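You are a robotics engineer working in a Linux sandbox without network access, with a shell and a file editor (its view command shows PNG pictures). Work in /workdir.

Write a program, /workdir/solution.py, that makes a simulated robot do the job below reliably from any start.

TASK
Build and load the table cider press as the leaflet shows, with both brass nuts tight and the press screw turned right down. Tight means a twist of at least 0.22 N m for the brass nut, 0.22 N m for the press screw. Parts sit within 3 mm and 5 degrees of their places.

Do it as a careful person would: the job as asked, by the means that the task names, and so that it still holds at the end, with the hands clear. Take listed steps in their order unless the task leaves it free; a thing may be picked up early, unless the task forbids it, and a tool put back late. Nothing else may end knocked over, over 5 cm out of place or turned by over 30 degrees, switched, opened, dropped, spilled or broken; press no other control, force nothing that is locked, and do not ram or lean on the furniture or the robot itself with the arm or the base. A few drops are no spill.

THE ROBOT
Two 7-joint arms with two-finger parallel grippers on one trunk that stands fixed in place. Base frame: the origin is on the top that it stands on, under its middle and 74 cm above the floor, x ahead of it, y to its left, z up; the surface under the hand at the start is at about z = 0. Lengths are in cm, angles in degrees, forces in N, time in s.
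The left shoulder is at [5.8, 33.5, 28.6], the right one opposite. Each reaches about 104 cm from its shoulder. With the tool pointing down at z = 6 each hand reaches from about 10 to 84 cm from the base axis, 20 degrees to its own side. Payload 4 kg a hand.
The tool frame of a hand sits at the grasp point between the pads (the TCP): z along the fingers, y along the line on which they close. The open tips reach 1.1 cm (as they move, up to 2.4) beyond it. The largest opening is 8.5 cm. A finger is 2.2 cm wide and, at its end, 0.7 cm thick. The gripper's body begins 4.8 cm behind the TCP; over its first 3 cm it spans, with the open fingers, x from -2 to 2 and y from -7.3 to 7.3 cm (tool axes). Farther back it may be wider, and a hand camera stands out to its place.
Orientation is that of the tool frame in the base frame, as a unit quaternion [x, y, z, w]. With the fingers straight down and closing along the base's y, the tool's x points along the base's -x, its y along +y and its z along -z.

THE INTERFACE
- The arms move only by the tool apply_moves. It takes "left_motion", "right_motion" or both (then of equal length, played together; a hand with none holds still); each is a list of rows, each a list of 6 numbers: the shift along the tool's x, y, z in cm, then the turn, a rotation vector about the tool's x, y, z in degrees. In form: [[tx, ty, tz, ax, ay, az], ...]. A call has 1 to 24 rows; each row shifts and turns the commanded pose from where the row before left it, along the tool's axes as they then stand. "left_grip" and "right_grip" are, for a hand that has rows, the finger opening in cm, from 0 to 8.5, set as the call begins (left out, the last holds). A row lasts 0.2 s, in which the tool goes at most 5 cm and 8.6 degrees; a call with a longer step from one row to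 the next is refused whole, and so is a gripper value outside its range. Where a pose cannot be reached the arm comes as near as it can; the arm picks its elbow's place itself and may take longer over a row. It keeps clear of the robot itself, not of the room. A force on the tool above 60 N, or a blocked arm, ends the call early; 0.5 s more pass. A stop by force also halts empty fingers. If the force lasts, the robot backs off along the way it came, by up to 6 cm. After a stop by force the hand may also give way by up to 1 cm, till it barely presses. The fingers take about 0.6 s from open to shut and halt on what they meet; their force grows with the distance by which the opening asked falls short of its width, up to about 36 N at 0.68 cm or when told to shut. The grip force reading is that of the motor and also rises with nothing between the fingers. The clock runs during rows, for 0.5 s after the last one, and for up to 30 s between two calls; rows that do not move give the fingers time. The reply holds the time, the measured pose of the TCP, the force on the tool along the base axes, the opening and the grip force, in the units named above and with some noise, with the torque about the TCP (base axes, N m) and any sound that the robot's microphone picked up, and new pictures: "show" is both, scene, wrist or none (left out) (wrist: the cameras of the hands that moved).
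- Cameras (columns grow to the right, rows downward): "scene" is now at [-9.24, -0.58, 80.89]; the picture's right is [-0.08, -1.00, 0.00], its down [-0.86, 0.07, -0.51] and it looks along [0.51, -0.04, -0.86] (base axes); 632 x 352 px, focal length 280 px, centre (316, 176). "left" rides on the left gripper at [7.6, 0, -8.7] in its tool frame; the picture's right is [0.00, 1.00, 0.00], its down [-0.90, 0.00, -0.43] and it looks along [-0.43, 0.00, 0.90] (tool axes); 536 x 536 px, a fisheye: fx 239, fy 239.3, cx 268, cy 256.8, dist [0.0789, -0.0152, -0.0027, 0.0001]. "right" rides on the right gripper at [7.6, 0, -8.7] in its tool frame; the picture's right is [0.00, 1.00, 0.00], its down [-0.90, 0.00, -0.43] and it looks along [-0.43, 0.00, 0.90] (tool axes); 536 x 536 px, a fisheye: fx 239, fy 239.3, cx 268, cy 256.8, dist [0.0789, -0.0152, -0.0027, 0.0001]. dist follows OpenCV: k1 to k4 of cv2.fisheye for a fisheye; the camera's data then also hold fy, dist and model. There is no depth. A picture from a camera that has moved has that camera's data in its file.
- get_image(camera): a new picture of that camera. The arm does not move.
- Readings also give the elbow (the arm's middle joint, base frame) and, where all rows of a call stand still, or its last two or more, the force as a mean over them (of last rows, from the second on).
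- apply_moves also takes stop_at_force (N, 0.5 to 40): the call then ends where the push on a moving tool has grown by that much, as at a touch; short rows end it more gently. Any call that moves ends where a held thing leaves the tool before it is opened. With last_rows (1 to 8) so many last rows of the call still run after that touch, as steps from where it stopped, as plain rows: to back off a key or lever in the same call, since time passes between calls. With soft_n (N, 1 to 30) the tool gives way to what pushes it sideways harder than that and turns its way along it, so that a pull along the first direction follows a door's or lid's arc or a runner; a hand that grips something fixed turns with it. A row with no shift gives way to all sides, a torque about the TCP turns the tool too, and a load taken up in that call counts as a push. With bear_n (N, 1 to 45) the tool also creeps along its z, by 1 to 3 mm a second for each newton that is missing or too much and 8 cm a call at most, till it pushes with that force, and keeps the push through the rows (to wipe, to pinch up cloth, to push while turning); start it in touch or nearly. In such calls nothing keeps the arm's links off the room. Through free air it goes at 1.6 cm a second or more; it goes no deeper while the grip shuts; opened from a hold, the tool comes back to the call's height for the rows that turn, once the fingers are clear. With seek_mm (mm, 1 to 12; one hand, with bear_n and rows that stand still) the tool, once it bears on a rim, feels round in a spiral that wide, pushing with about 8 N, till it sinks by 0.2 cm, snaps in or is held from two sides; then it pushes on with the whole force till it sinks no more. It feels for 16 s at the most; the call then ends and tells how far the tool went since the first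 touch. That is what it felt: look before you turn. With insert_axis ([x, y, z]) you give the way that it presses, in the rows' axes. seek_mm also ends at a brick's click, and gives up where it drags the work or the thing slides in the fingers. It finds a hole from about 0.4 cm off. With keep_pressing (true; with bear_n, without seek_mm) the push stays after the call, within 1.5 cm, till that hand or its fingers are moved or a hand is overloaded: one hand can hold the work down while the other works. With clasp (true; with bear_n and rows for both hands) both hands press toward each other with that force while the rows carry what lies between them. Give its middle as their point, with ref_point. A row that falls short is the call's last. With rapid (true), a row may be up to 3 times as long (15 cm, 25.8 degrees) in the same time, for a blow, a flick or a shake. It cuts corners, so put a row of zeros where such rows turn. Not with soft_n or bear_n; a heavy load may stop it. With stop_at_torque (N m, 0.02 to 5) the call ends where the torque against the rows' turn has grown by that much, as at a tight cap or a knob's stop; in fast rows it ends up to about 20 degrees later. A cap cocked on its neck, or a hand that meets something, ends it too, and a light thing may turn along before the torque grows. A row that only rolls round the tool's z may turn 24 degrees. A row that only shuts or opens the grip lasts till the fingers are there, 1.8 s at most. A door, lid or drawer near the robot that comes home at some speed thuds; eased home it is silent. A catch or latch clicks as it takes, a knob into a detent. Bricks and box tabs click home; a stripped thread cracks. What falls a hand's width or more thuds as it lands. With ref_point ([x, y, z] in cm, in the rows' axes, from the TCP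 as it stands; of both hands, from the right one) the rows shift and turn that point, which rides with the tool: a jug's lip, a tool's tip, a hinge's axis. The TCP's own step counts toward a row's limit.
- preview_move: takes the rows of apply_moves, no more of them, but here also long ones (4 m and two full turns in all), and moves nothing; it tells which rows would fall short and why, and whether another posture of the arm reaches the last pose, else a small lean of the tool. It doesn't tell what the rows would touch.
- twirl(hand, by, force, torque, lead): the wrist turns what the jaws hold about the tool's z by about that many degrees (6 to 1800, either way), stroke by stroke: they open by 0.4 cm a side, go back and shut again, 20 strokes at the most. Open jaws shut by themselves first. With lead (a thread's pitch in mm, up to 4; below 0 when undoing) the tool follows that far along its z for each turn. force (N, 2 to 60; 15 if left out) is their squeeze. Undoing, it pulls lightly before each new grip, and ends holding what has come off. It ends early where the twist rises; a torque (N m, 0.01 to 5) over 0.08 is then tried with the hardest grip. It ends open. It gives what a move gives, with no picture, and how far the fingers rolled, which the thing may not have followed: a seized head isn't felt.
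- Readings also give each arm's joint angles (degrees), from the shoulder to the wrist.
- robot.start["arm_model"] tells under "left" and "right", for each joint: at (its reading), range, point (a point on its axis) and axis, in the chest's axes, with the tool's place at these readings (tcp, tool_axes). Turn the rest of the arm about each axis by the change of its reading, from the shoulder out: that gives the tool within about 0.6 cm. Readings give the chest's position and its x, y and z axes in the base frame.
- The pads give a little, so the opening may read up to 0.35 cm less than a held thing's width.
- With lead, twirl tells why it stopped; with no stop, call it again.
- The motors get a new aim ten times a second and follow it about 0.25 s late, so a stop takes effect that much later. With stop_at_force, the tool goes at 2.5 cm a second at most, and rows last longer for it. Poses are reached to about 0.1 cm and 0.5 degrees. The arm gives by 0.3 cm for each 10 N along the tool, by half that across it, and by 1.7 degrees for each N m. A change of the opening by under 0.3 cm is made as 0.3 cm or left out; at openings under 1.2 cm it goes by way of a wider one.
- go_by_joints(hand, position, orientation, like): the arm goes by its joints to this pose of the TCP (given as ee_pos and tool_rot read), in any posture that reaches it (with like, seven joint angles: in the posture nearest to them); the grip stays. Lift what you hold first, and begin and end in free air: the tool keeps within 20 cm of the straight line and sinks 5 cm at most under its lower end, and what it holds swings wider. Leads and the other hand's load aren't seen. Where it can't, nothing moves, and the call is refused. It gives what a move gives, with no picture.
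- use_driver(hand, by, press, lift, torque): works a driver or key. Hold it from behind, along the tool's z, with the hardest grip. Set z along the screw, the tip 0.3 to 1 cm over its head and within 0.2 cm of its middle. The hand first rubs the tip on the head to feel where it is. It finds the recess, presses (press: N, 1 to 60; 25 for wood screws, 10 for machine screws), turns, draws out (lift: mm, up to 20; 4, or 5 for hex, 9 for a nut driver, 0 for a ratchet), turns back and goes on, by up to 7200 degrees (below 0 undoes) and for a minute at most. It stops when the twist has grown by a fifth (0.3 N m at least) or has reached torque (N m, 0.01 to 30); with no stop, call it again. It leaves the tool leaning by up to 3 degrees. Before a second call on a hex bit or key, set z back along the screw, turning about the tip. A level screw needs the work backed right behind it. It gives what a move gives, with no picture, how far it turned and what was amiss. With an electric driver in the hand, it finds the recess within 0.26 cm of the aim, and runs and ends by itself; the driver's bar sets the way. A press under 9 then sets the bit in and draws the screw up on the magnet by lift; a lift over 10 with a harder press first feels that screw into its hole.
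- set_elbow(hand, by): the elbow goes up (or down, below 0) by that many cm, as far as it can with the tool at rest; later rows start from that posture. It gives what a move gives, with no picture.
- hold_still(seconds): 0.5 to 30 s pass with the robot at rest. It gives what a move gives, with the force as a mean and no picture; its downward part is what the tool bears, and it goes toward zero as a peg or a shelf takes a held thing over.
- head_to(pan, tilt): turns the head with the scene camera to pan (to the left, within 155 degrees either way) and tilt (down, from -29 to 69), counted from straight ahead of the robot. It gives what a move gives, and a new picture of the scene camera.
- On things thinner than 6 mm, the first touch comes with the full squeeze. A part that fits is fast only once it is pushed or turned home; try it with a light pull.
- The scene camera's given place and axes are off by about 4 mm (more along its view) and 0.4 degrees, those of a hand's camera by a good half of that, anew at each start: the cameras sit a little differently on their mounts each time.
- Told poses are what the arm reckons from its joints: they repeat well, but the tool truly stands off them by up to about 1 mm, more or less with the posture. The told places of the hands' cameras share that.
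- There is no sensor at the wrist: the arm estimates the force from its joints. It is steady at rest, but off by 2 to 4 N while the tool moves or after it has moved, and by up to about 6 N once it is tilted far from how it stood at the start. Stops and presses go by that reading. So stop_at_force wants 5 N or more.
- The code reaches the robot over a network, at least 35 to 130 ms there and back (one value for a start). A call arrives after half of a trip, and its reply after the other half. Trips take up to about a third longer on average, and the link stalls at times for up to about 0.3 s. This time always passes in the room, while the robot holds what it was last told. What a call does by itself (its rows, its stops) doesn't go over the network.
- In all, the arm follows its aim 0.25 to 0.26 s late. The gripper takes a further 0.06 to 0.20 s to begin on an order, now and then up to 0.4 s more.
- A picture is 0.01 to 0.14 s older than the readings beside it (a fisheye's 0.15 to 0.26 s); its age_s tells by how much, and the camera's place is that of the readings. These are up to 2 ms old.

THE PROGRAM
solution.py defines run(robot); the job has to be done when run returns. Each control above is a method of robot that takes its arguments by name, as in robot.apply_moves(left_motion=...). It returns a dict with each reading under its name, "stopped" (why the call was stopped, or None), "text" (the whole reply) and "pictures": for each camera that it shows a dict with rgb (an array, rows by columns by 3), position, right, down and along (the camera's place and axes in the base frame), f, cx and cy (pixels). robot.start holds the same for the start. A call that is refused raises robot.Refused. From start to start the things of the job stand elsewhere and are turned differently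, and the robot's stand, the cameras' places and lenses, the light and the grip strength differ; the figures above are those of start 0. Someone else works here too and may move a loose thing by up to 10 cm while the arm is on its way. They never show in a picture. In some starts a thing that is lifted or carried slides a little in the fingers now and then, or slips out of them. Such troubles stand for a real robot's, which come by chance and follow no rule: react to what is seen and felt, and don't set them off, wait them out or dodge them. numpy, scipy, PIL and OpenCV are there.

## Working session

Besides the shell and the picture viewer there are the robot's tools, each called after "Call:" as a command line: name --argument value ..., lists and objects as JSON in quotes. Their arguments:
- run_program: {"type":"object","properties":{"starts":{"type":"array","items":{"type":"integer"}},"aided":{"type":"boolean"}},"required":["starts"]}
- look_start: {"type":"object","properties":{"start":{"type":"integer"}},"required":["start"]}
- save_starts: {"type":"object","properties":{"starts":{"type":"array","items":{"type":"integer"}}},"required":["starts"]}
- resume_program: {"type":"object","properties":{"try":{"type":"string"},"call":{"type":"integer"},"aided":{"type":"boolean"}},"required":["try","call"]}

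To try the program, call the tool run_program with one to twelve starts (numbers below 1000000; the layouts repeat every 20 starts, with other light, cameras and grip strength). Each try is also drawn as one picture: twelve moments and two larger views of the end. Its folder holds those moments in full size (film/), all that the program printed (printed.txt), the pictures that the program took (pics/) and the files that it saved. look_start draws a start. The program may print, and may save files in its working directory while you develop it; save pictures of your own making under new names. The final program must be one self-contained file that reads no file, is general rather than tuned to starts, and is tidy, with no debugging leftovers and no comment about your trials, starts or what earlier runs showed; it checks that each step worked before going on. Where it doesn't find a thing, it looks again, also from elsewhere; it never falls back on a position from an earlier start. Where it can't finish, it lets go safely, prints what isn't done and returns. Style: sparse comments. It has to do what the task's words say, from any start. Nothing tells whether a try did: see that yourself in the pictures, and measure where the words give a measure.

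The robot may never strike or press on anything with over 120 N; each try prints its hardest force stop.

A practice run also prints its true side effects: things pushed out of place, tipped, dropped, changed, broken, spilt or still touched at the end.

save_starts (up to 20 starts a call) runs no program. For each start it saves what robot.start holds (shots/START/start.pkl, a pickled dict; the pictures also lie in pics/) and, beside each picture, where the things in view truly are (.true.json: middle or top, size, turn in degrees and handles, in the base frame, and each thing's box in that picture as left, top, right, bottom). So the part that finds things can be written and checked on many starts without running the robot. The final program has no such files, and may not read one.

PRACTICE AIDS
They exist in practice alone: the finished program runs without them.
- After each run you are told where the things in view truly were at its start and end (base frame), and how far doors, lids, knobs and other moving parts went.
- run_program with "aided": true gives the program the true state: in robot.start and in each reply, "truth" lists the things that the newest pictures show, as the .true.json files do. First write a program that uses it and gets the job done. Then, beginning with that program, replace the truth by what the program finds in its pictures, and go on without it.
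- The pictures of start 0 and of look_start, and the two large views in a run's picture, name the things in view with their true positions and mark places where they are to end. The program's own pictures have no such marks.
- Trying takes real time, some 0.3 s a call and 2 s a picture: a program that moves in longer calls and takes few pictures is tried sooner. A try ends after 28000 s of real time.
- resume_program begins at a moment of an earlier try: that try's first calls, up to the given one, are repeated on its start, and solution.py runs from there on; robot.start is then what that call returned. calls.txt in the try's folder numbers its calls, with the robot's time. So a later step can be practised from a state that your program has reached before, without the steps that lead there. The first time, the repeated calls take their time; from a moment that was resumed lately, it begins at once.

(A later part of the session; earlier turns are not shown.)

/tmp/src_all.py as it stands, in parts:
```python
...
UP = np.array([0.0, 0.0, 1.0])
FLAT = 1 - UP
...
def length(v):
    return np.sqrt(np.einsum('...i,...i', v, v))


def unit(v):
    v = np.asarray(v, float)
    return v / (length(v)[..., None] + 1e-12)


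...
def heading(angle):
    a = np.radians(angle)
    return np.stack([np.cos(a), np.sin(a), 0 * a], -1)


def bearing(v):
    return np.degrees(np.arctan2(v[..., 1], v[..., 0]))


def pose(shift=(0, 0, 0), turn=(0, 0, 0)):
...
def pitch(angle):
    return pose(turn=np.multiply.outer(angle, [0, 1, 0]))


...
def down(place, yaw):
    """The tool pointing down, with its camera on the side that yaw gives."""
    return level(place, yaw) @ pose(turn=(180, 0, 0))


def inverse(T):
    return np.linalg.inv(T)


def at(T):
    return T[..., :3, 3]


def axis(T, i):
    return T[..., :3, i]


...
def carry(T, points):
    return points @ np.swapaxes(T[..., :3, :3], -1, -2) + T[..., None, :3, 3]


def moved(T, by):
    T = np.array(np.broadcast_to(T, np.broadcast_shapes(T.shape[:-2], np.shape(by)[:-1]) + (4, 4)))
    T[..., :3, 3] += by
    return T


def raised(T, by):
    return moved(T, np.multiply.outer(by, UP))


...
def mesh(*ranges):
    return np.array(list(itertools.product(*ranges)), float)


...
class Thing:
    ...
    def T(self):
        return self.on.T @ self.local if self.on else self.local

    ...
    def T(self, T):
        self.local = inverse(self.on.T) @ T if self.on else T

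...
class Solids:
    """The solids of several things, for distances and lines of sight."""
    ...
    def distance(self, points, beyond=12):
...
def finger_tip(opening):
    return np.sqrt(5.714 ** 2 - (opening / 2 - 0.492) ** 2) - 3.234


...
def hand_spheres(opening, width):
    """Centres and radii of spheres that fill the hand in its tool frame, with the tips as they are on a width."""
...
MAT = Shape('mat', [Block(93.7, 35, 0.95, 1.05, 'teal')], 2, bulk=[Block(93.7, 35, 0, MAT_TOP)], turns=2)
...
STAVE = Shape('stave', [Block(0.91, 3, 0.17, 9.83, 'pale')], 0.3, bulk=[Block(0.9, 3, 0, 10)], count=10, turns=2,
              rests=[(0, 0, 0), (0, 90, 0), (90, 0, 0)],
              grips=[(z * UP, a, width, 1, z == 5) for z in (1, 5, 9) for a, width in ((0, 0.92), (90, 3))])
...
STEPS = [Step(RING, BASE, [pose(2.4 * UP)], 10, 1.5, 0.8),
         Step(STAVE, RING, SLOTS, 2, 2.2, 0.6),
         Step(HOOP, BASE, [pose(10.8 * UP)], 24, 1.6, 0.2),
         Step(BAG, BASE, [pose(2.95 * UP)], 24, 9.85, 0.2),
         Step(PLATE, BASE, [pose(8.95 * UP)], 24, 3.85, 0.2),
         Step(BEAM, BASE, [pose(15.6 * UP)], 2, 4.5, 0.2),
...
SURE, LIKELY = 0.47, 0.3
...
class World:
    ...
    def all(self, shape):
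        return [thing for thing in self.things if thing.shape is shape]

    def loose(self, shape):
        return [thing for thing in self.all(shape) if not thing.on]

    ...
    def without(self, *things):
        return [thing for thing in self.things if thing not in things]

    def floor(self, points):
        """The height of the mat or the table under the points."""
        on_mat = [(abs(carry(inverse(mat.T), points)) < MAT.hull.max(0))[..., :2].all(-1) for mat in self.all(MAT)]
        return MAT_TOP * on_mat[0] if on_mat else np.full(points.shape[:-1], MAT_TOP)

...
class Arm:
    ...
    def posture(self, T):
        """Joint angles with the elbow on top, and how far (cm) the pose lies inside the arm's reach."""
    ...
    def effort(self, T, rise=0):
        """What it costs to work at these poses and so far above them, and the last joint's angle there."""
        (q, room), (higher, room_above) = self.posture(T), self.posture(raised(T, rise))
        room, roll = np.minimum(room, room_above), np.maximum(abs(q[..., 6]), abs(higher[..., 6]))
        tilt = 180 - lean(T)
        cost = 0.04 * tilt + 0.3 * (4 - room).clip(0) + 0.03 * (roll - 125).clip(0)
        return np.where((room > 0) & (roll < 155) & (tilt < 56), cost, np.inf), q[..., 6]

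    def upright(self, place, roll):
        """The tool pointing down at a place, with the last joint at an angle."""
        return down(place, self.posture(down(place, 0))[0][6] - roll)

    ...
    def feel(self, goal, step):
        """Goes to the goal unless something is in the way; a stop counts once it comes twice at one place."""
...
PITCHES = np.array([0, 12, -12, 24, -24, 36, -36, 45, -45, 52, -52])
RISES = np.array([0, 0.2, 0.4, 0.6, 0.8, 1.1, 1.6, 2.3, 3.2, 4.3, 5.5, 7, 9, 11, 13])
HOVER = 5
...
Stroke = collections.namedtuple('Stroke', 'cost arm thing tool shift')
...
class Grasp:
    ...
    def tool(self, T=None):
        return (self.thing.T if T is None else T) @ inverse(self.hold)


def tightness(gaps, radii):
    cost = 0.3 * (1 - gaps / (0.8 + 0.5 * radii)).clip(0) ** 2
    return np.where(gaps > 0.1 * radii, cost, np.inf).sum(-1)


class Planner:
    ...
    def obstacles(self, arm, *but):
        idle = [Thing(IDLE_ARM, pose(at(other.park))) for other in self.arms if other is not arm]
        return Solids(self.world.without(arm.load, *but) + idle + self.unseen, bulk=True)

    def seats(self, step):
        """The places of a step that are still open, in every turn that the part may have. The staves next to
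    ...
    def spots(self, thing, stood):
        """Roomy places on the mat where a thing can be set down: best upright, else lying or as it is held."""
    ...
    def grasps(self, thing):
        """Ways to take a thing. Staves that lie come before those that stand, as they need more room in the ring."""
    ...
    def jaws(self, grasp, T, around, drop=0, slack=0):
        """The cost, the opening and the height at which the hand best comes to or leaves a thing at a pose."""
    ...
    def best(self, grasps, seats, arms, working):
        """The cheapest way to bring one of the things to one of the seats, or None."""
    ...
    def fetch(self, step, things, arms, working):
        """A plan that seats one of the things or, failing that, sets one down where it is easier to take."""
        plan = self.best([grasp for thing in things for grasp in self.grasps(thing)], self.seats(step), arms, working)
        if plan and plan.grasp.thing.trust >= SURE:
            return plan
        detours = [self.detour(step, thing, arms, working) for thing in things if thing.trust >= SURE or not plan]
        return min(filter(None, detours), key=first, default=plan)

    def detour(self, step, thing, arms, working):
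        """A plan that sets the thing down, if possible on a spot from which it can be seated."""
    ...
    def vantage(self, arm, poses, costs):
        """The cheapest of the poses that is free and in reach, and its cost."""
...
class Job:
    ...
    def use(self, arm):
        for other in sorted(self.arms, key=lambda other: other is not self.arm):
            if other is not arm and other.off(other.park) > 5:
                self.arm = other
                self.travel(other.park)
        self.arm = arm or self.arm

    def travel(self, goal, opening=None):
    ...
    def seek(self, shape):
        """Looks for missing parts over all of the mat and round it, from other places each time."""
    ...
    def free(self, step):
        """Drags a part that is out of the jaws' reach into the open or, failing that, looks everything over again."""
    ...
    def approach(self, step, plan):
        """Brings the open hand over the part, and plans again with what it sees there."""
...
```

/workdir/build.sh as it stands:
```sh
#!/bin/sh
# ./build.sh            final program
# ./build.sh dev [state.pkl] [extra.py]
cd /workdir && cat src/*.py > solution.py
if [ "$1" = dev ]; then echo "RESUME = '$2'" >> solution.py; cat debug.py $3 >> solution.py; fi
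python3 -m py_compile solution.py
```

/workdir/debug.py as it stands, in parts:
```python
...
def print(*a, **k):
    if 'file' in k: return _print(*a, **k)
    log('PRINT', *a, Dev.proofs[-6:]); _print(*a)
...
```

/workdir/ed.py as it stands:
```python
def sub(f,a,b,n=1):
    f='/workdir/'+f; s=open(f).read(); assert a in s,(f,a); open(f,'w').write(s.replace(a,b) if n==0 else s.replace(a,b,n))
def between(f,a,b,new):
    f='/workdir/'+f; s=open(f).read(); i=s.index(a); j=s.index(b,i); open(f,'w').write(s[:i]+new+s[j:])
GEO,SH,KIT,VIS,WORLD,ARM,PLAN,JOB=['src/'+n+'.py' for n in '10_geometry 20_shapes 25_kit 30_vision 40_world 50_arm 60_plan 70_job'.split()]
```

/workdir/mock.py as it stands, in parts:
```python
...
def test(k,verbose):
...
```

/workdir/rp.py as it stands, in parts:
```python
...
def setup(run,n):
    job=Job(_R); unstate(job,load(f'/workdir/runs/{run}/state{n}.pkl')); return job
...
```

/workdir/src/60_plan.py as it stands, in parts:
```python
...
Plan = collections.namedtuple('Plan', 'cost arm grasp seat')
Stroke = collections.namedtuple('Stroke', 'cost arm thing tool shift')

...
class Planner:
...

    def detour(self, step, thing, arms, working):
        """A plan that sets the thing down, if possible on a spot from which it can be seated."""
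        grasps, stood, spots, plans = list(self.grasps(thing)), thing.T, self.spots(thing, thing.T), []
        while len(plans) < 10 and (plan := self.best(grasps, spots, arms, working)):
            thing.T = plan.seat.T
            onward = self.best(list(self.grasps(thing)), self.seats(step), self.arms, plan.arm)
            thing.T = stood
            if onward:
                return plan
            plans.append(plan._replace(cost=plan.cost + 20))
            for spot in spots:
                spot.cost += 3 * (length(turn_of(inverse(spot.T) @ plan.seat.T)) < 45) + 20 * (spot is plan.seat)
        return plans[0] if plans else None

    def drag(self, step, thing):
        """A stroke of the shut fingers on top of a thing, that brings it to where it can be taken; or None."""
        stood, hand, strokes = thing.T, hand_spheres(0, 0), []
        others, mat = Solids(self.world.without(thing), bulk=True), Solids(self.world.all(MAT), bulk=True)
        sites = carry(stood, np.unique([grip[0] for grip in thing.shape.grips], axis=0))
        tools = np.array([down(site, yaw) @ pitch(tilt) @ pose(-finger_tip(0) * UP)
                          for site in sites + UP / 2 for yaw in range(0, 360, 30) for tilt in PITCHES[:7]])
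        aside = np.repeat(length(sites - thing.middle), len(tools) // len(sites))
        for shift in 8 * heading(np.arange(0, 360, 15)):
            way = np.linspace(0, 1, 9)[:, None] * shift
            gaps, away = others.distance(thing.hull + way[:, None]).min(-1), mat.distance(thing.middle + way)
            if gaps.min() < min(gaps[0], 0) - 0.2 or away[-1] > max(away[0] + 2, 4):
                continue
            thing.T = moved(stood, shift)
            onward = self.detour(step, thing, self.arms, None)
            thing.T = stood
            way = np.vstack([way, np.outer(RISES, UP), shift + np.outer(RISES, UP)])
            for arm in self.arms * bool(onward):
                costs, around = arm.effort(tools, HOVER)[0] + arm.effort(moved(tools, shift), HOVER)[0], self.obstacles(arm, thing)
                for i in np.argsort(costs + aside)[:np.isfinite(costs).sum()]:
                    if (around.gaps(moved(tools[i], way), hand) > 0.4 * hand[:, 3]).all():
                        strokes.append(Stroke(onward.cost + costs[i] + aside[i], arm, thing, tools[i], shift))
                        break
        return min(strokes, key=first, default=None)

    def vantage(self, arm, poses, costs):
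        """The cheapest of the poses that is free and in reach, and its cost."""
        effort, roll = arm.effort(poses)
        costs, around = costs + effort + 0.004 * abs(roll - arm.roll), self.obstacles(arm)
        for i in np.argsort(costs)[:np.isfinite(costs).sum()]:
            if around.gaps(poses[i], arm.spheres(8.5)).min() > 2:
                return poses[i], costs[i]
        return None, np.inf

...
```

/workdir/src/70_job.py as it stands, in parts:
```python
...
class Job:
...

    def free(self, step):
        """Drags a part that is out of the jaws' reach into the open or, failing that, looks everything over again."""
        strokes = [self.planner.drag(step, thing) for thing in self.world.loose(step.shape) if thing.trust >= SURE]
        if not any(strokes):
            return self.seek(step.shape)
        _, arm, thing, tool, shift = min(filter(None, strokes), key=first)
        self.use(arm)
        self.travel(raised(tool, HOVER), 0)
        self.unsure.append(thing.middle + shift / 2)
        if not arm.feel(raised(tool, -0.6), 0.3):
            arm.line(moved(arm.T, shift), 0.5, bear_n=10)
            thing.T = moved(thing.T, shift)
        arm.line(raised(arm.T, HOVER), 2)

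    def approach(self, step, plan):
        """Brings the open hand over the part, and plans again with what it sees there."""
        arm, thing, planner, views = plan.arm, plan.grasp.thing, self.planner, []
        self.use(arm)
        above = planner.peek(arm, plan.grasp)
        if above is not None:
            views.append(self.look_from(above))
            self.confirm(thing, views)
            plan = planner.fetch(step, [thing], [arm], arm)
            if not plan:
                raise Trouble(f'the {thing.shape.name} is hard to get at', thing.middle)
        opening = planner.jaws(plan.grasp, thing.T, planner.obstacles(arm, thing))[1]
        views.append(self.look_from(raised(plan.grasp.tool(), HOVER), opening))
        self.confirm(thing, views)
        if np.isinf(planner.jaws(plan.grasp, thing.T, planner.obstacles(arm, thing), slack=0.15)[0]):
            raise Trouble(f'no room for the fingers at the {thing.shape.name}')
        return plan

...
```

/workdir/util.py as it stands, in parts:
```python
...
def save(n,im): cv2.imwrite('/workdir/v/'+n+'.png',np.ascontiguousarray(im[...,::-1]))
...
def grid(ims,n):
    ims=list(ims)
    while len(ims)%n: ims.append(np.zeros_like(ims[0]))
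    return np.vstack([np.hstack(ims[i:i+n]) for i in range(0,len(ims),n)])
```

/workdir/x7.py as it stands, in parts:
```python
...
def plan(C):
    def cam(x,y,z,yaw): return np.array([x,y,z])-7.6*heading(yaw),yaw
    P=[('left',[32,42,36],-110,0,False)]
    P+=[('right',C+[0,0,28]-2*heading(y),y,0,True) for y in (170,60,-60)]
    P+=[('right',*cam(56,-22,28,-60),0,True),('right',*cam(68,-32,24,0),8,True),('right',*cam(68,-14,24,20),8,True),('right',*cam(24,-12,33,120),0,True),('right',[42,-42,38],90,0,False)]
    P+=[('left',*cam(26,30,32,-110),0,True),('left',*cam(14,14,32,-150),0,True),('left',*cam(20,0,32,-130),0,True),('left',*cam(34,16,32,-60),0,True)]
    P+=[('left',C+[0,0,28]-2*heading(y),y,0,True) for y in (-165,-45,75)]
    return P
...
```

```bash
cd /workdir; cat runs/019_start29/log.txt; ls runs/019_start29/pics | tail; python3 - <<'EOF'
from util import *
import glob,numpy as np
from PIL import Image
fs=sorted(glob.glob('runs/019_start29/pics/*left.png'))[-2:]+sorted(glob.glob('runs/018_start29/pics/*left.png'))[-4:]
print(fs)
save('a',grid([np.array(Image.open(f).convert('RGB')) for f in fs[:2]],2))
EOF
```

```text
[63 0] tool [[ 0.45 -0.87 -0.2  11.45]
 [-0.79 -0.49  0.36 -2.76]
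 [-0.41 -0.   -0.91  8.29]
 [ 0.    0.    0.    1.  ]]
[64 173]    call apply_moves {'stop_at_force': 6.5} [11.51 -2.76  3.55] F [0.0, 1.3, 0.9] T [-0.23, -0.13, 0.12] o 0.0 j7 -24.3 stopped in row 18 (left hand): the force on the tool changed by as muc []
[65 174]    call apply_moves {'stop_at_force': 6.5} [11.52 -2.77  3.54] F [-0.7, 2.3, 0.5] T [-0.33, -0.31, 0.08] o 0.0 j7 -24.3 stopped in row 3 (left hand): the force on the tool changed by as much []
[66 176]    call apply_moves {'bear_n': 10} [11.5  -2.75  3.52] F [1.7, 1.7, 11.7] T [-0.33, -0.4, 0.08] o 0.0 j7 -24.6  []
[67 181]    call apply_moves {'bear_n': 10} [16.33 -7.65  2.65] F [-7.9, 9.6, 19.1] T [-0.1, 0.1, 0.08] o 0.0 j7 -20.0  []
088_left.json
088_left.png
090_left.json
090_left.png
['runs/019_start29/pics/088_left.png', 'runs/019_start29/pics/090_left.png', 'runs/018_start29/pics/087_left.png', 'runs/018_start29/pics/090_left.png', 'runs/018_start29/pics/092_left.png', 'runs/018_start29/pics/094_left.png']
```

View /workdir/v/a.png

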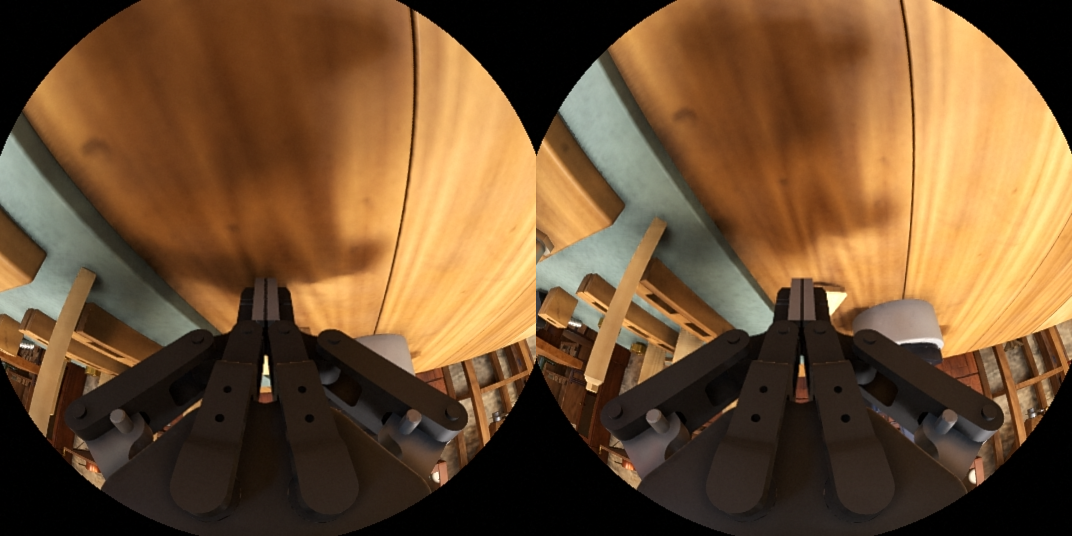

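```bash
cd /workdir; cat > y8.py <<'EOF'
import mock,sys
from dev import *
old=Planner.detour
def det(self,step,thing,arms,w):
    det.n+=1
    if det.n>2:
        G=list(self.grasps(thing)); S=[s for s in self.spots(thing,thing.T) if abs(s.T[2,2])>.9]
        print(len(S),thing.T,self.best(G,S,arms,w))
        for g in G[:22]:
            a=arms[0]; T=g.tool(); ar=self.obstacles(a,thing)
            e=[a.effort(g.tool(s.T),3.5)[0] for s in S[:24]]; s=S[int(np.argmin(e))]
            print(axis(T,2),a.effort(T,HOVER)[0],self.jaws(g,thing.T,ar),min(e),self.jaws(g,s.T,ar,.2))
        sys.exit()
    return old(self,step,thing,arms,w)
det.n=0
mock.Planner.detour=det
mock.test(27,False)
EOF
OMP_NUM_THREADS=1 python3 y8.py
```

```text
27
   stave r c38.2 w3 tilt 24>24 SPOT t6.9 [ 18. -12.   0.]
144 [[  0.     0.     1.    58.27]
 [  0.     1.     0.   -29.98]
 [ -1.     0.     0.     1.65]
 [  0.     0.     0.     1.  ]] None
[ 0. -0. -1.] inf (np.float64(1.5188398024380536), 4.8, np.float64(0.0)) inf (inf, 3.9, 0)
[-0.21 -0.   -0.98] inf (np.float64(0.772776073707046), 4.8, np.float64(0.0)) inf (inf, 3.9, 0)
[ 0.21 -0.   -0.98] inf (inf, 3.9, 0) inf (inf, 3.9, 0)
[-0.41 -0.   -0.91] inf (np.float64(0.4665914037656412), 4.8, np.float64(0.0)) inf (inf, 3.9, 0)
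[ 0.41 -0.   -0.91] inf (inf, 3.9, 0) inf (inf, 3.9, 0)
[-0.59 -0.   -0.81] inf (np.float64(0.37307705505634603), 4.8, np.float64(0.0)) 2.159999999999999 (inf, 3.9, 0)
[ 0.59 -0.   -0.81] inf (inf, 3.9, 0) 2.362309481180791 (np.float64(0.0), 4.8, np.float64(0.0))
[-0.71 -0.   -0.71] inf (np.float64(0.3590940087219537), 4.8, np.float64(0.0)) 1.799999999999999 (inf, 3.9, 0)
[ 0.71 -0.   -0.71] inf (inf, 3.9, 0) 1.9054904352031081 (inf, 3.9, 0)
[-0.79 -0.   -0.62] inf (np.float64(0.3754937905284265), 4.8, np.float64(0.0)) 1.519999999999999 (inf, 3.9, 0)
[ 0.79 -0.   -0.62] inf (inf, 3.9, 0) 1.5200000000000011 (inf, 3.9, 0)
[ 0. -0. -1.] 0.0 (np.float64(1.450146593268678), 4.8, np.float64(0.0)) inf (inf, 3.9, 0)
[ 0.21 -0.   -0.98] 0.6463722756797162 (np.float64(0.8696203736998283), 4.8, np.float64(0.0)) inf (inf, 3.9, 0)
[-0.21 -0.   -0.98] 0.48 (np.float64(0.772776073707046), 4.8, np.float64(0.0)) inf (inf, 3.9, 0)
[ 0.41 -0.   -0.91] inf (inf, 3.9, 0) inf (inf, 3.9, 0)
[-0.41 -0.   -0.91] 0.9599999999999989 (np.float64(0.4665914037656411), 4.8, np.float64(0.0)) inf (inf, 3.9, 0)
[ 0.59 -0.   -0.81] inf (inf, 3.9, 0) 2.16 (inf, 3.9, 0)
[-0.59 -0.   -0.81] inf (np.float64(0.37307705505634603), 4.8, np.float64(0.0)) 2.4959798690036643 (inf, 3.9, 0)
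[ 0.71 -0.   -0.71] inf (inf, 3.9, 0) 1.8 (inf, 3.9, 0)
[-0.71 -0.   -0.71] inf (np.float64(0.5212508699149436), 4.8, np.float64(0.0)) 2.0670117858178623 (inf, 3.9, 0)
[ 0.79 -0.   -0.62] inf (inf, 3.9, 0) 1.5200000000000011 (inf, 3.9, 0)
[-0.79 -0.   -0.62] inf (inf, 3.9, 0) 1.6686137150727418 (inf, 3.9, 0)
```

```bash
cd /workdir; cat > e4.py <<'EOF'
from ed import *
between(PLAN,"    def detour(self, step","    def vantage(self",'''    def detour(self, step, thing, arms, working):
        """A plan that sets the thing down, on a spot from which it can be seated or else set down more upright."""
        grasps, stood, plans = list(self.grasps(thing)), thing.T, []
        spots, next_spots = self.spots(thing, stood), self.spots(thing, stood)
        while len(plans) < 10 and (plan := self.best(grasps, spots, arms, working)):
            thing.T = plan.seat.T
            there = list(self.grasps(thing))
            onward = self.best(there, self.seats(step), self.arms, plan.arm) or self.best(there, next_spots, self.arms, plan.arm)
            thing.T = stood
            if onward and onward.seat.on:
                return plan
            plans.append(plan._replace(cost=plan.cost + 20 + (onward.cost if onward else 50)))
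            for spot in spots:
                if abs(np.diag(inverse(spot.T) @ plan.seat.T)).min() > 0.7:
                    spot.cost += 20 if length(spot.middle - plan.seat.middle) < 2 else 1
        return min(plans, key=first, default=None)

    def shove(self, step, thing):
        """A stroke of the shut fingers that pushes a thing to where it can be taken, or None."""
        stood, hull, middle, hand, strokes = thing.T, thing.hull, thing.middle, hand_spheres(0, 0), []
        others, mat = Solids(self.world.without(thing), bulk=True), Solids(self.world.all(MAT), bulk=True)
        yaw, tilt = mesh(range(0, 360, 30), PITCHES[:7]).T
        tools = down((0, 0, 0), yaw) @ pitch(tilt) @ pose(-finger_tip(0) * UP)
        tools = raised(tools, 0.15 + 1.15 * np.sin(np.radians(abs(tilt))))
        for way, far in itertools.product(heading(np.arange(0, 360, 15)), (4, 8)):
            line = np.outer(range(far + 1), way)
            gaps, away = others.distance(hull + line[:, None]).min(-1), mat.distance(middle + line)
            if gaps.min() < min(gaps[0], 0) - 0.2 or away[-1] > max(away[0] + 2, 6):
                continue
            behind = ((middle - hull) @ way)[abs((hull - middle) @ np.cross(UP, way)) < 1.5].max() + 2
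            line = middle * FLAT + np.outer(np.arange(far + 2) - behind, way)
            line[:, 2] = self.world.floor(line[:, None] + 1.4 * heading(np.arange(8) * 45)).max()
            thing.T = moved(stood, far * way)
            onward = line[0, 2] < middle[2] and self.detour(step, thing, self.arms, None)
            thing.T = stood
            for arm in self.arms * bool(onward):
                costs = arm.effort(moved(tools, line[[0, -1], None]), HOVER)[0].sum(0)
                around, itself = self.obstacles(arm, thing), Solids([thing], bulk=True)
                for i in np.argsort(costs)[:np.isfinite(costs).sum()]:
                    start, end = moved(tools[i], line[[0, -1]])
                    path = np.vstack([raised(start, RISES), between(start, end), raised(end, RISES)])
                    cost = tightness(around.gaps(path, hand).min(0), hand[:, 3]) + costs[i] + onward.cost
                    if np.isfinite(cost) and itself.gaps(raised(start, RISES), hand).min() > 0.2:
                        strokes.append(Stroke(cost, arm, thing, start, end))
                        break
        return min(strokes, key=first, default=None)

''')
sub(PLAN,"'cost arm thing tool shift'","'cost arm thing start end'")
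between(JOB,"    def free(self, step):","    def approach(self",'''    def free(self, step):
        """Pushes a part that the jaws cannot get at into the open or, failing that, looks everything over again."""
        strokes = [self.planner.shove(step, thing) for thing in self.world.loose(step.shape) if thing.trust >= SURE]
        if not any(strokes):
            return self.seek(step.shape)
        _, arm, thing, start, end = min(filter(None, strokes), key=first)
        self.use(arm)
        self.travel(raised(start, HOVER), 0)
        self.unsure.append(thing.middle + (at(end) - at(start)) / 2)
        if arm.feel(start, 0.3):
            arm.feel(end, 0.4)
            arm.line(moved(arm.T, unit(at(start) - at(end))), 1)
        arm.line(raised(arm.T, HOVER), 2)

''')
EOF
python3 e4.py; ./build.sh; cat > y7.py <<'EOF'
from rp import *
job=setup('018_start29',61); W=job.world; pl=job.planner
for c in (10.3,2,1),(14,37.7,.5):
    st=min(W.loose(STAVE),key=lambda t:length(t.middle-c))
    t0=time.time(); p=pl.fetch(STEPS[1],[st],job.arms,job.arm); print(st.T,p and (p.cost,p.arm.side,p.grasp.tool()),time.time()-t0)
    s=pl.shove(STEPS[1],st)
    if s: print(s.cost,s.arm.side,s.start,at(s.end),time.time()-t0); print(s.arm.posture(s.start),s.arm.posture(s.end))
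for g in pl.grasps(st):
    T=g.tool()
    e=[a.posture(T)[1] for a in job.arms]; e2=[a.effort(T,HOVER)[0] for a in job.arms]
    line=raised(T,RISES); gap=pl.obstacles(job.arms[0],st).gaps(line,hand_spheres(g.width+.9,g.width)).min()
    if max(e)>-3: print(at(T),axis(T,2),g.width,np.array(e),np.array(e2),round(gap,2),[a.posture(T)[0][[0,6]].round() for a in job.arms])
EOF
OMP_NUM_THREADS=1 python3 y7.py; sed -n 60,95p runs/016_start69/log.txt | cut -c1-260
```

```text
[[ 0.04 -0.98 -0.19 11.27]
 [ 0.07 -0.18  0.98 -3.04]
 [-1.   -0.05  0.06  0.79]
 [ 0.    0.    0.    1.  ]] None 0.20391011238098145
[[-0.02 -0.76 -0.65 17.19]
 [ 0.02 -0.65  0.76 33.75]
 [-1.    0.    0.02  0.19]
 [ 0.    0.    0.    1.  ]] None 0.3309762477874756
13.984193683366016 left [[ 0.7   0.5  -0.51 14.04]
 [ 0.4  -0.87 -0.29 33.9 ]
 [-0.59  0.   -0.81  2.82]
 [ 0.    0.    0.    1.  ]] [15.33 38.73  2.82] 1.8280055522918701
(array([ 22.78,  43.43,   0.  , 142.28,  -8.41,  30.34,   1.42]), np.float64(0.3132933839609393)) (array([ 30.57,  43.13,   0.  , 136.2 ,   0.56,  36.67,   0.01]), np.float64(3.6443724790049004))
[13.96 37.55  2.52] [-0. -0. -1.] 3 [  0.16 -15.11] [1.4 inf] -3.43 [array([ 84., 133.]), array([  30., -101.])]
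[14.14 37.33  2.71] [-0.13  0.16 -0.98] 3 [  2.5  -12.41] [0.93  inf] -2.76 [array([ 79., 124.]), array([  -3., -111.])]
[14.32 37.12  2.78] [-0.26  0.31 -0.91] 3 [ 4.96 -7.96] [0.96  inf] -2.4 [array([ 75., 106.]), array([-18., -45.])]
[14.49 36.93  2.74] [-0.38  0.45 -0.81] 3 [ 7.36 -2.91] [1.44  inf] -1.22 [array([70., 80.]), array([-26., -13.])]
[13.32 38.3   2.63] [ 0.46 -0.54 -0.71] 3 [-16.01  -2.13] [inf inf] -2.16 [array([ 94., 138.]), array([ 107., -164.])]
[14.59 36.81  2.63] [-0.46  0.54 -0.71] 3 [8.06 0.97] [1.8 2.8] -2.19 [array([67., 61.]), array([-29.,  -7.])]
[13.25 38.39  2.51] [ 0.51 -0.6  -0.62] 3 [-18.32   0.59] [inf inf] -2.07 [array([ 95., 137.]), array([ 110., -169.])]
[14.67 36.72  2.51] [-0.51  0.6  -0.62] 3 [9.18 3.98] [2.08 2.32] -2.96 [array([64., 48.]), array([-31.,  -5.])]
[13.96 37.55  2.52] [-0. -0. -1.] 3 [  0.16 -15.11] [1.15  inf] -3.43 [array([ 84., -47.]), array([30., 79.])]
[14.14 37.33  2.71] [-0.13  0.16 -0.98] 3 [  2.5  -12.41] [0.93  inf] -3.49 [array([ 79., -56.]), array([-3., 69.])]
[14.32 37.12  2.78] [-0.26  0.31 -0.91] 3 [ 4.96 -7.96] [0.96  inf] -2.71 [array([ 75., -74.]), array([-18., 135.])]
[14.49 36.93  2.74] [-0.38  0.45 -0.81] 3 [ 7.36 -2.91] [1.44  inf] -1.22 [array([  70., -100.]), array([-26., 167.])]
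[14.59 36.81  2.63] [-0.46  0.54 -0.71] 3 [8.06 0.97] [1.8 inf] -1.34 [array([  67., -119.]), array([-29., 173.])]
[13.32 38.3   2.63] [ 0.46 -0.54 -0.71] 3 [-16.01  -2.13] [inf inf] -2.16 [array([ 94., -42.]), array([107.,  16.])]
[14.67 36.72  2.51] [-0.51  0.6  -0.62] 3 [9.18 3.98] [2.28  inf] -1.76 [array([  64., -132.]), array([-31., 175.])]
[13.25 38.39  2.51] [ 0.51 -0.6  -0.62] 3 [-18.32   0.59] [ inf 3.27] -2.07 [array([ 95., -43.]), array([110.,  11.])]
[11.37 40.6   2.52] [-0. -0. -1.] 3 [ -1.63 -14.99] [inf inf] -3.17 [array([ 86., 135.]), array([ 55., -76.])]
[11.55 40.38  2.71] [-0.13  0.16 -0.98] 3 [  1.08 -14.54] [1.47  inf] -3.7 [array([ 82., 128.]), array([  14., -106.])]
[11.73 40.17  2.78] [-0.26  0.31 -0.91] 3 [  3.4  -11.18] [1.14  inf] -3.64 [array([ 78., 112.]), array([-10., -90.])]
[10.84 41.22  2.74] [ 0.38 -0.45 -0.81] 3 [-16.03  -2.34] [inf inf] -0.78 [array([ 95., 140.]), array([ 107., -169.])]
[11.9  39.98  2.74] [-0.38  0.45 -0.81] 3 [ 5.7  -6.51] [1.44  inf] -3.11 [array([73., 87.]), array([-21., -35.])]
[10.73 41.35  2.63] [ 0.46 -0.54 -0.71] 3 [-19.27   0.33] [inf inf] -0.28 [array([ 96., 139.]), array([ 111., -174.])]
[12.   39.85  2.63] [-0.46  0.54 -0.71] 3 [ 7.3  -2.69] [1.8 inf] -2.96 [array([70., 67.]), array([-26., -18.])]
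[10.66 41.44  2.51] [ 0.51 -0.6  -0.62] 3 [-21.61  -0.1 ] [inf inf] -0.0 [array([ 97., 138.]), array([ 112., -176.])]
[12.08 39.77  2.51] [-0.51  0.6  -0.62] 3 [8.41 0.34] [2.08  inf] -3.32 [array([68., 53.]), array([-28., -13.])]
[11.37 40.6   2.52] [-0. -0. -1.] 3 [ -1.63 -14.99] [inf inf] -3.17 [array([ 86., -45.]), array([ 55., 104.])]
[11.55 40.38  2.71] [-0.13  0.16 -0.98] 3 [  1.08 -14.54] [1.36  inf] -3.7 [array([ 82., -52.]), array([14., 74.])]
[11.73 40.17  2.78] [-0.26  0.31 -0.91] 3 [  3.4  -11.18] [1.14  inf] -3.64 [array([ 78., -68.]), array([-10.,  90.])]
[11.9  39.98  2.74] [-0.38  0.45 -0.81] 3 [ 5.7  -6.51] [1.44  inf] -3.11 [array([ 73., -93.]), array([-21., 145.])]
[10.84 41.22  2.74] [ 0.38 -0.45 -0.81] 3 [-16.03  -2.34] [inf inf] -0.78 [array([ 95., -40.]), array([107.,  11.])]
[12.   39.85  2.63] [-0.46  0.54 -0.71] 3 [ 7.3  -2.69] [1.8 inf] -2.57 [array([  70., -113.]), array([-26., 162.])]
[10.73 41.35  2.63] [ 0.46 -0.54 -0.71] 3 [-19.27   0.33] [inf 2.9] -0.28 [array([ 96., -41.]), array([111.,   6.])]
[12.08 39.77  2.51] [-0.51  0.6  -0.62] 3 [8.41 0.34] [2.14  inf] -2.2 [array([  68., -127.]), array([-28., 167.])]
[10.66 41.44  2.51] [ 0.51 -0.6  -0.62] 3 [-21.61  -0.1 ] [inf inf] -1.08 [array([ 97., -42.]), array([112.,   4.])]
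[91 194]  picked 3.0
[94 202]  sight hold [-0.  0. -0.] [-0. -0.  0.] seat [-0.02 -0.04 -0.  ] [0.89, 0.56, 0.61, 0.59, 0.6, 0.63] err [-0.03 -0.07 -0.05] lean 0.2/0
[97 208]  sight hold [-0. -0. -0.] [0. 0. 0.] seat [-0.02 -0.04  0.  ] [0.86, 0.75, 0.6, 0.6, 0.61, 0.59] err [-0.05 -0.02  0.  ] lean 0.4/1
[100 213]    call apply_moves {'stop_at_force': 6.5} [38.05 -3.57 14.04] F [1.1, 1.1, -1.6] T [0.05, 0.19, 0.07] o 3.0 j7 -74.3 stopped in row 11 (right hand): the force on the tool changed by as mu []
[100 213]  release at [0.03 0.02 0.04] F [1.1, 1.1, -1.6]
[103 216]  seated [ 0.11 -0.02  0.  ] [('stave', 0.66)] err [-0.04 -0.08  0.  ] lean 0.1/0
[103 216] BRING stave
[103 216]  plan left 8.27 [13.78 37.86  0.45] w 3 tilt 45.0 45.0 to [ 39.89 -14.16   8.6 ] 
[106 226]    call set_elbow {'by': 20} [10.35 45.01 17.62] F [0.1, -2.7, 0.6] T [0.61, -0.06, 0.22] o 8.53 j7 -23.0  ['left hand out of reach, approached as far as the arm can: row 1']
[107 226]  confirm [0.11 0.05 0.  ] [('stave', 0.95), ('stave', 0.64)] err [-0.01  0.11 -0.05] lean 90.0/90
[107 226]  plan left 7.3 [13.89 37.91  0.45] w 3 tilt 45.0 45.0 to [ 39.89 -14.16   8.6 ] 
[108 228]    call apply_moves {'left_grip': 4.8} [10.56 42.96 16.32] F [-0.1, -1.0, 1.3] T [0.61, 0.14, -0.1] o 4.83 j7 -22.7  ["left hand out of reach, approached as far as the arm can: row 2 (row 2: the arm would meet the robot's body; short by 1.0 cm and 0.
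[109 229]    call set_elbow {'by': 20} [10.56 42.96 16.3 ] F [-0.3, -1.5, 0.1] T [0.52, 0.13, 0.02] o 4.83 j7 -16.6  ['left hand out of reach, approached as far as the arm can: row 1']
[111 231]  confirm [-0.01 -0.    0.  ] [('stave', 0.95), ('stave', 0.7)] err [-0.02  0.1  -0.05] lean 90.0/90
[115 238]  picked 3.0
[116 242]    call apply_moves {} [10.65 41.78 25.6 ] F [-0.8, -0.7, 0.2] T [0.36, -0.05, -0.09] o 3.0 j7 -12.2  ["left hand out of reach, approached as far as the arm can: row 7 (row 7: the arm would meet the robot's body; short by 2.1 cm and 0.0 degrees)"]
[119 252]    call set_elbow {'by': 20} [47.49 29.68  9.04] F [-1.9, -0.5, 0.7] T [0.43, 0.11, 0.21] o 3.0 j7 135.6  []
[120 258]    call apply_moves {} [ 41.   -11.43  24.82] F [-2.1, -0.5, 1.5] T [0.49, -0.15, 0.23] o 3.0 j7 83.7  ['heard: thud']
[122 259]  sight hold [-0. -0. -0.] [0. 0. 0.] seat [ 0.13  0.25 -0.  ] [0.58, 0.61, 0.63, 0.58, 0.53, 0.5, 0.47, 0.24, 0.25, 0.52, 0.01, 0.01, 0.03, 0.52, 0.01, 0.03, 0.03, 0.02, 0.04, 0.04, 0.04, 0.41] err [ 0.07 -0.01  0.08] lean 0.1/0
[125 265]  sight hold [-0. -0.  0.] [0. 0. 0.] seat [ 0.02  0.04 -0.  ] [0.83, 0.86, 0.78, 0.71, 0.47, 0.85, 0.76, 0.45, 0.18, 0.8, 0.02, 0.03, 0.02, 0.83, 0.04, 0.03, 0.03, 0.83, 0.04, 0.04, 0.04, None] err [-0.    0.01  0.14] lean 0.3/1
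[128 270]  release at [ 0.03 -0.02  0.12] F [-1.4, -0.3, 6.7]
[131 274]  seated [ 0.11 -0.01  0.  ] [('stave', 0.86)] err [0.14 0.12 0.  ] lean 0.2/0
[131 274] BRING stave
[131 274]  plan left 8.11 [34.6 28.8  6.2] w 0.92 tilt 0.0 0.0 to [36.39 -6.94  8.6 ] 
[133 279] PRINT Trying again: a press screw has moved [('stave', 0.75), ('stave', 0.9), ('screw', 0.0)]
[139 287]    call set_elbow {'by': 20} [45.41 19.83 22.37] F [-1.2, -0.5, -0.3] T [0.1, -0.13, -0.1] o 4.81 j7 88.1  ['left hand out of reach, approached as far as the arm can: row 1']
[142 291]    call set_elbow {'by': 20} [50.76 29.67 22.29] F [-0.7, -2.3, 0.5] T [0.38, -0.07, -0.04] o 4.77 j7 75.0  ['left hand out of reach, approached as far as the arm can: row 1']
[143 292] REVIEW (array([41.72, 22.25]), 22) missing ['press screw'] top hoop [ 84.5 -32.1   2.2] 0.73 ; pulp bag [ 71.8 -10.9   5.2] 0.63 ; pressing plate [ 67.1 -44.5   3.2] 0.62 ; beam [55.1  4.   2.2] 0.85 ; stave [ 36.1 -17.7   6.2] 0.69 ; stave [25.2 22.
[143 292] BRING stave
[143 292]  plan left 8.1 [ 36.05 -17.69   6.2 ] w 3 tilt 0.0 0.0 to [45.92 -1.94  8.6 ] 
[144 298]    call apply_moves {} [45.85  3.45 21.27] F [0.0, -1.2, 0.1] T [0.24, 0.23, -0.03] o 4.77 j7 47.8  ['left hand out of reach, approached as far as the arm can: row 8 (row 8: joint 1 at its end (1 is at the shoulder); short by 4.4 cm and 6.0 degrees)'
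[145 298]    call set_elbow {'by': 20} [45.85  3.5  21.28] F [-0.3, -1.1, 0.1] T [0.25, 0.18, -0.06] o 4.77 j7 47.8  ['left hand out of reach, approached as far as the arm can: row 1']
[146 299]    call apply_moves {} [45.85  3.4  21.28] F [0.0, -0.5, 0.7] T [0.09, 0.26, 0.03] o 4.81 j7 46.2  ['left hand out of reach, approached as far as the arm can: row 1 (row 1: joint 1 at its end (1 is at the shoulder); short by 0.8 cm and 1.0 degrees)']
[146 299] PRINT Trying again: the hand falls short of a pose [('screw', 0.07), ('screw', 0.25), ('screw', 0.12), ('screw', 0.1), ('screw', 0.14), ('screw', 0.09)]
[146 299] BRING stave
[146 299]  plan left 8.35 [34.68 28.76  6.2 ] w 3 tilt 0.0 0.0 to [48.86 -4.81  8.6 ] 
```

```bash
cd /workdir; cat > y9.py <<'EOF'
from rp import *
job=setup('018_start29',61); W=job.world; pl=job.planner
st=min(W.loose(STAVE),key=lambda t:length(t.middle-(14,37.7,.5))); st2=min(W.loose(STAVE),key=lambda t:length(t.middle-(10.3,2,1)))
W.things=[t for t in W.things if t.shape is not STAVE or t in (st,st2)]
M=W.all(MAT)[0].T; print('mat',M[:2,3],bearing(axis(M,0)),carry(inverse(M),st.hull).min(0),carry(inverse(M),st.hull).max(0),carry(inverse(M),np.array([[5.8,33.5,0],[0,0,0],[5.8,-33.5,0]])))
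for g in pl.grasps(st):
    T=g.tool()
    for a in job.arms:
        e=a.effort(T,HOVER)[0]
        if np.isfinite(e):
            line=raised(T,RISES); h=hand_spheres(g.width+.9,g.width); out=[]
            for t in W.without(st):
                G=Solids([t],bulk=True).gaps(line,h)-.1*h[:,3]
                if G.min()<0.0: i,j=np.unravel_index(G.argmin(),G.shape); out.append((getattr(t.shape,'name',t.middle if 0 else at(t.T)),round(G.min(),2),RISES[i],h[j].round(1).tolist()))
            print(a.side,at(T),axis(T,2),axis(T,0),round(float(e),1),out,pl.jaws(g,st.T,pl.obstacles(a,st)))
print(pl.fetch(STEPS[1],[st],job.arms,job.arm))
EOF
OMP_NUM_THREADS=1 python3 y9.py | cut -c1-330
```

```text
mat [46.35 -4.69] 135.01531307451737 [47.67 -8.88 -0.26] [57.88 -5.08  0.88] [[55.68  1.65  0.  ]
 [36.1  29.45  0.  ]
 [ 8.32 49.04  0.  ]]
right [13.96 37.55  2.52] [-0. -0. -1.] [ 0.65 -0.76  0.  ] 1.4 [(array([ 6.01, 33.01,  0.  ]), np.float64(-3.68), np.float64(0.0), [0.0, 4.6, -6.7, 2.5])] (inf, 3.9, 0)
right [14.14 37.33  2.71] [-0.13  0.16 -0.98] [ 0.63 -0.75 -0.21] 0.9 [(array([ 6.01, 33.01,  0.  ]), np.float64(-3.01), np.float64(13.0), [0.0, 4.6, -6.7, 2.5])] (inf, 3.9, 0)
right [14.32 37.12  2.78] [-0.26  0.31 -0.91] [ 0.59 -0.7  -0.41] 1.0 [(array([ 6.01, 33.01,  0.  ]), np.float64(-2.65), np.float64(13.0), [0.0, 4.6, -6.7, 2.5])] (inf, 3.9, 0)
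right [14.49 36.93  2.74] [-0.38  0.45 -0.81] [ 0.52 -0.62 -0.59] 1.4 [(array([ 6.01, 33.01,  0.  ]), np.float64(-1.47), np.float64(13.0), [0.0, 4.6, -6.7, 2.5])] (inf, 3.9, 0)
right [14.59 36.81  2.63] [-0.46  0.54 -0.71] [ 0.46 -0.54 -0.71] 1.8 [(array([ 6.01, 33.01,  0.  ]), np.float64(-0.89), np.float64(0.0), [-0.5, 3.6, -2.9, 2.0]), ('mat', np.float64(-0.88), np.float64(0.0), [8.3, 0.0, -10.0, 3.2]), ('washer', np.float64(-1.24), np.float64(0.0), [8.3, 0.0, -10.0, 3.2]), (array([23. , 31.3,  0. ])
left [14.59 36.81  2.63] [-0.46  0.54 -0.71] [ 0.46 -0.54 -0.71] 2.8 [(array([ 6.01, 33.01,  0.  ]), np.float64(-0.89), np.float64(0.0), [-0.5, 3.6, -2.9, 2.0]), ('mat', np.float64(-0.88), np.float64(0.0), [8.3, 0.0, -10.0, 3.2]), ('washer', np.float64(-1.24), np.float64(0.0), [8.3, 0.0, -10.0, 3.2]), (array([23. , 31.3,  0. ]),
right [14.67 36.72  2.51] [-0.51  0.6  -0.62] [ 0.4  -0.47 -0.79] 2.1 [(array([0., 0., 0.]), np.float64(-1.4), np.float64(0.0), [8.3, 0.0, -10.0, 3.2]), (array([ 6.01, 33.01,  0.  ]), np.float64(-0.64), np.float64(0.0), [-0.5, 3.6, -2.9, 2.0]), ('mat', np.float64(-2.6), np.float64(0.0), [8.3, 0.0, -10.0, 3.2]), ('washer', np.flo
left [14.67 36.72  2.51] [-0.51  0.6  -0.62] [ 0.4  -0.47 -0.79] 2.3 [(array([0., 0., 0.]), np.float64(-1.4), np.float64(0.0), [8.3, 0.0, -10.0, 3.2]), (array([ 6.01, 33.01,  0.  ]), np.float64(-0.64), np.float64(0.0), [-0.5, 3.6, -2.9, 2.0]), ('mat', np.float64(-2.6), np.float64(0.0), [8.3, 0.0, -10.0, 3.2]), ('washer', np.floa
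right [13.96 37.55  2.52] [-0. -0. -1.] [-0.65  0.76 -0.  ] 1.2 [(array([ 6.01, 33.01,  0.  ]), np.float64(-3.68), np.float64(0.0), [0.0, -4.6, -6.7, 2.5])] (inf, 3.9, 0)
right [14.14 37.33  2.71] [-0.13  0.16 -0.98] [-0.63  0.75  0.21] 0.9 [(array([ 6.01, 33.01,  0.  ]), np.float64(-3.86), np.float64(4.3), [5.5, -2.0, -15.2, 3.7])] (inf, 3.9, 0)
right [14.32 37.12  2.78] [-0.26  0.31 -0.91] [-0.59  0.7   0.41] 1.0 [(array([ 6.01, 33.01,  0.  ]), np.float64(-3.08), np.float64(3.2), [5.5, -2.0, -15.2, 3.7])] (inf, 3.9, 0)
right [14.49 36.93  2.74] [-0.38  0.45 -0.81] [-0.52  0.62  0.59] 1.4 [(array([ 6.01, 33.01,  0.  ]), np.float64(-1.47), np.float64(13.0), [0.0, -4.6, -6.7, 2.5])] (inf, 3.9, 0)
right [14.59 36.81  2.63] [-0.46  0.54 -0.71] [-0.46  0.54  0.71] 1.8 [(array([ 6.01, 33.01,  0.  ]), np.float64(-0.89), np.float64(0.0), [0.5, -3.6, -2.9, 2.0])] (inf, 3.9, 0)
right [14.67 36.72  2.51] [-0.51  0.6  -0.62] [-0.4   0.47  0.79] 2.3 [(array([ 6.01, 33.01,  0.  ]), np.float64(-0.64), np.float64(0.0), [0.5, -3.6, -2.9, 2.0])] (inf, 3.9, 0)
left [13.25 38.39  2.51] [ 0.51 -0.6  -0.62] [-0.4   0.47 -0.79] 3.3 [(array([0., 0., 0.]), np.float64(-1.4), np.float64(0.0), [8.3, 0.0, -10.0, 3.2]), (array([ 6.01, 33.01,  0.  ]), np.float64(-2.27), np.float64(0.0), [-0.5, -3.6, -2.9, 2.0])] (inf, 3.9, 0)
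right [11.55 40.38  2.71] [-0.13  0.16 -0.98] [ 0.63 -0.75 -0.21] 1.5 [(array([ 6.01, 33.01,  0.  ]), np.float64(-3.95), np.float64(0.0), [0.0, 4.6, -6.7, 2.5])] (inf, 3.9, 0)
right [11.73 40.17  2.78] [-0.26  0.31 -0.91] [ 0.59 -0.7  -0.41] 1.1 [(array([ 6.01, 33.01,  0.  ]), np.float64(-3.89), np.float64(0.0), [0.0, 4.6, -6.7, 2.5])] (inf, 3.9, 0)
right [11.9  39.98  2.74] [-0.38  0.45 -0.81] [ 0.52 -0.62 -0.59] 1.4 [(array([ 6.01, 33.01,  0.  ]), np.float64(-3.36), np.float64(0.0), [0.0, 4.6, -6.7, 2.5])] (inf, 3.9, 0)
right [12.   39.85  2.63] [-0.46  0.54 -0.71] [ 0.46 -0.54 -0.71] 1.8 [(array([ 6.01, 33.01,  0.  ]), np.float64(-2.82), np.float64(0.0), [0.0, 4.6, -6.7, 2.5]), ('mat', np.float64(-0.88), np.float64(0.0), [8.3, 0.0, -10.0, 3.2]), ('washer', np.float64(-2.08), np.float64(0.0), [8.3, 0.0, -10.0, 3.2]), (array([23. , 31.3,  0. ]),
right [12.08 39.77  2.51] [-0.51  0.6  -0.62] [ 0.4  -0.47 -0.79] 2.1 [(array([0., 0., 0.]), np.float64(-1.4), np.float64(0.0), [8.3, 0.0, -10.0, 3.2]), (array([ 6.01, 33.01,  0.  ]), np.float64(-2.4), np.float64(0.0), [0.0, 4.6, -6.7, 2.5]), ('mat', np.float64(-2.6), np.float64(0.0), [8.3, 0.0, -10.0, 3.2]), ('washer', np.float
right [11.55 40.38  2.71] [-0.13  0.16 -0.98] [-0.63  0.75  0.21] 1.4 [(array([ 6.01, 33.01,  0.  ]), np.float64(-3.95), np.float64(0.0), [0.0, -4.6, -6.7, 2.5])] (inf, 3.9, 0)
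right [11.73 40.17  2.78] [-0.26  0.31 -0.91] [-0.59  0.7   0.41] 1.1 [(array([ 6.01, 33.01,  0.  ]), np.float64(-3.89), np.float64(0.0), [0.0, -4.6, -6.7, 2.5])] (inf, 3.9, 0)
right [11.9  39.98  2.74] [-0.38  0.45 -0.81] [-0.52  0.62  0.59] 1.4 [(array([ 6.01, 33.01,  0.  ]), np.float64(-3.36), np.float64(0.0), [0.0, -4.6, -6.7, 2.5])] (inf, 3.9, 0)
right [12.   39.85  2.63] [-0.46  0.54 -0.71] [-0.46  0.54  0.71] 1.8 [(array([ 6.01, 33.01,  0.  ]), np.float64(-2.82), np.float64(0.0), [0.0, -4.6, -6.7, 2.5])] (inf, 3.9, 0)
left [10.73 41.35  2.63] [ 0.46 -0.54 -0.71] [-0.46  0.54 -0.71] 2.9 [(array([ 6.01, 33.01,  0.  ]), np.float64(-0.48), np.float64(0.0), [-0.5, -3.6, -2.9, 2.0])] (inf, 3.9, 0)
right [12.08 39.77  2.51] [-0.51  0.6  -0.62] [-0.4   0.47  0.79] 2.1 [(array([ 6.01, 33.01,  0.  ]), np.float64(-2.4), np.float64(0.0), [0.0, -4.6, -6.7, 2.5])] (inf, 3.9, 0)
None
```

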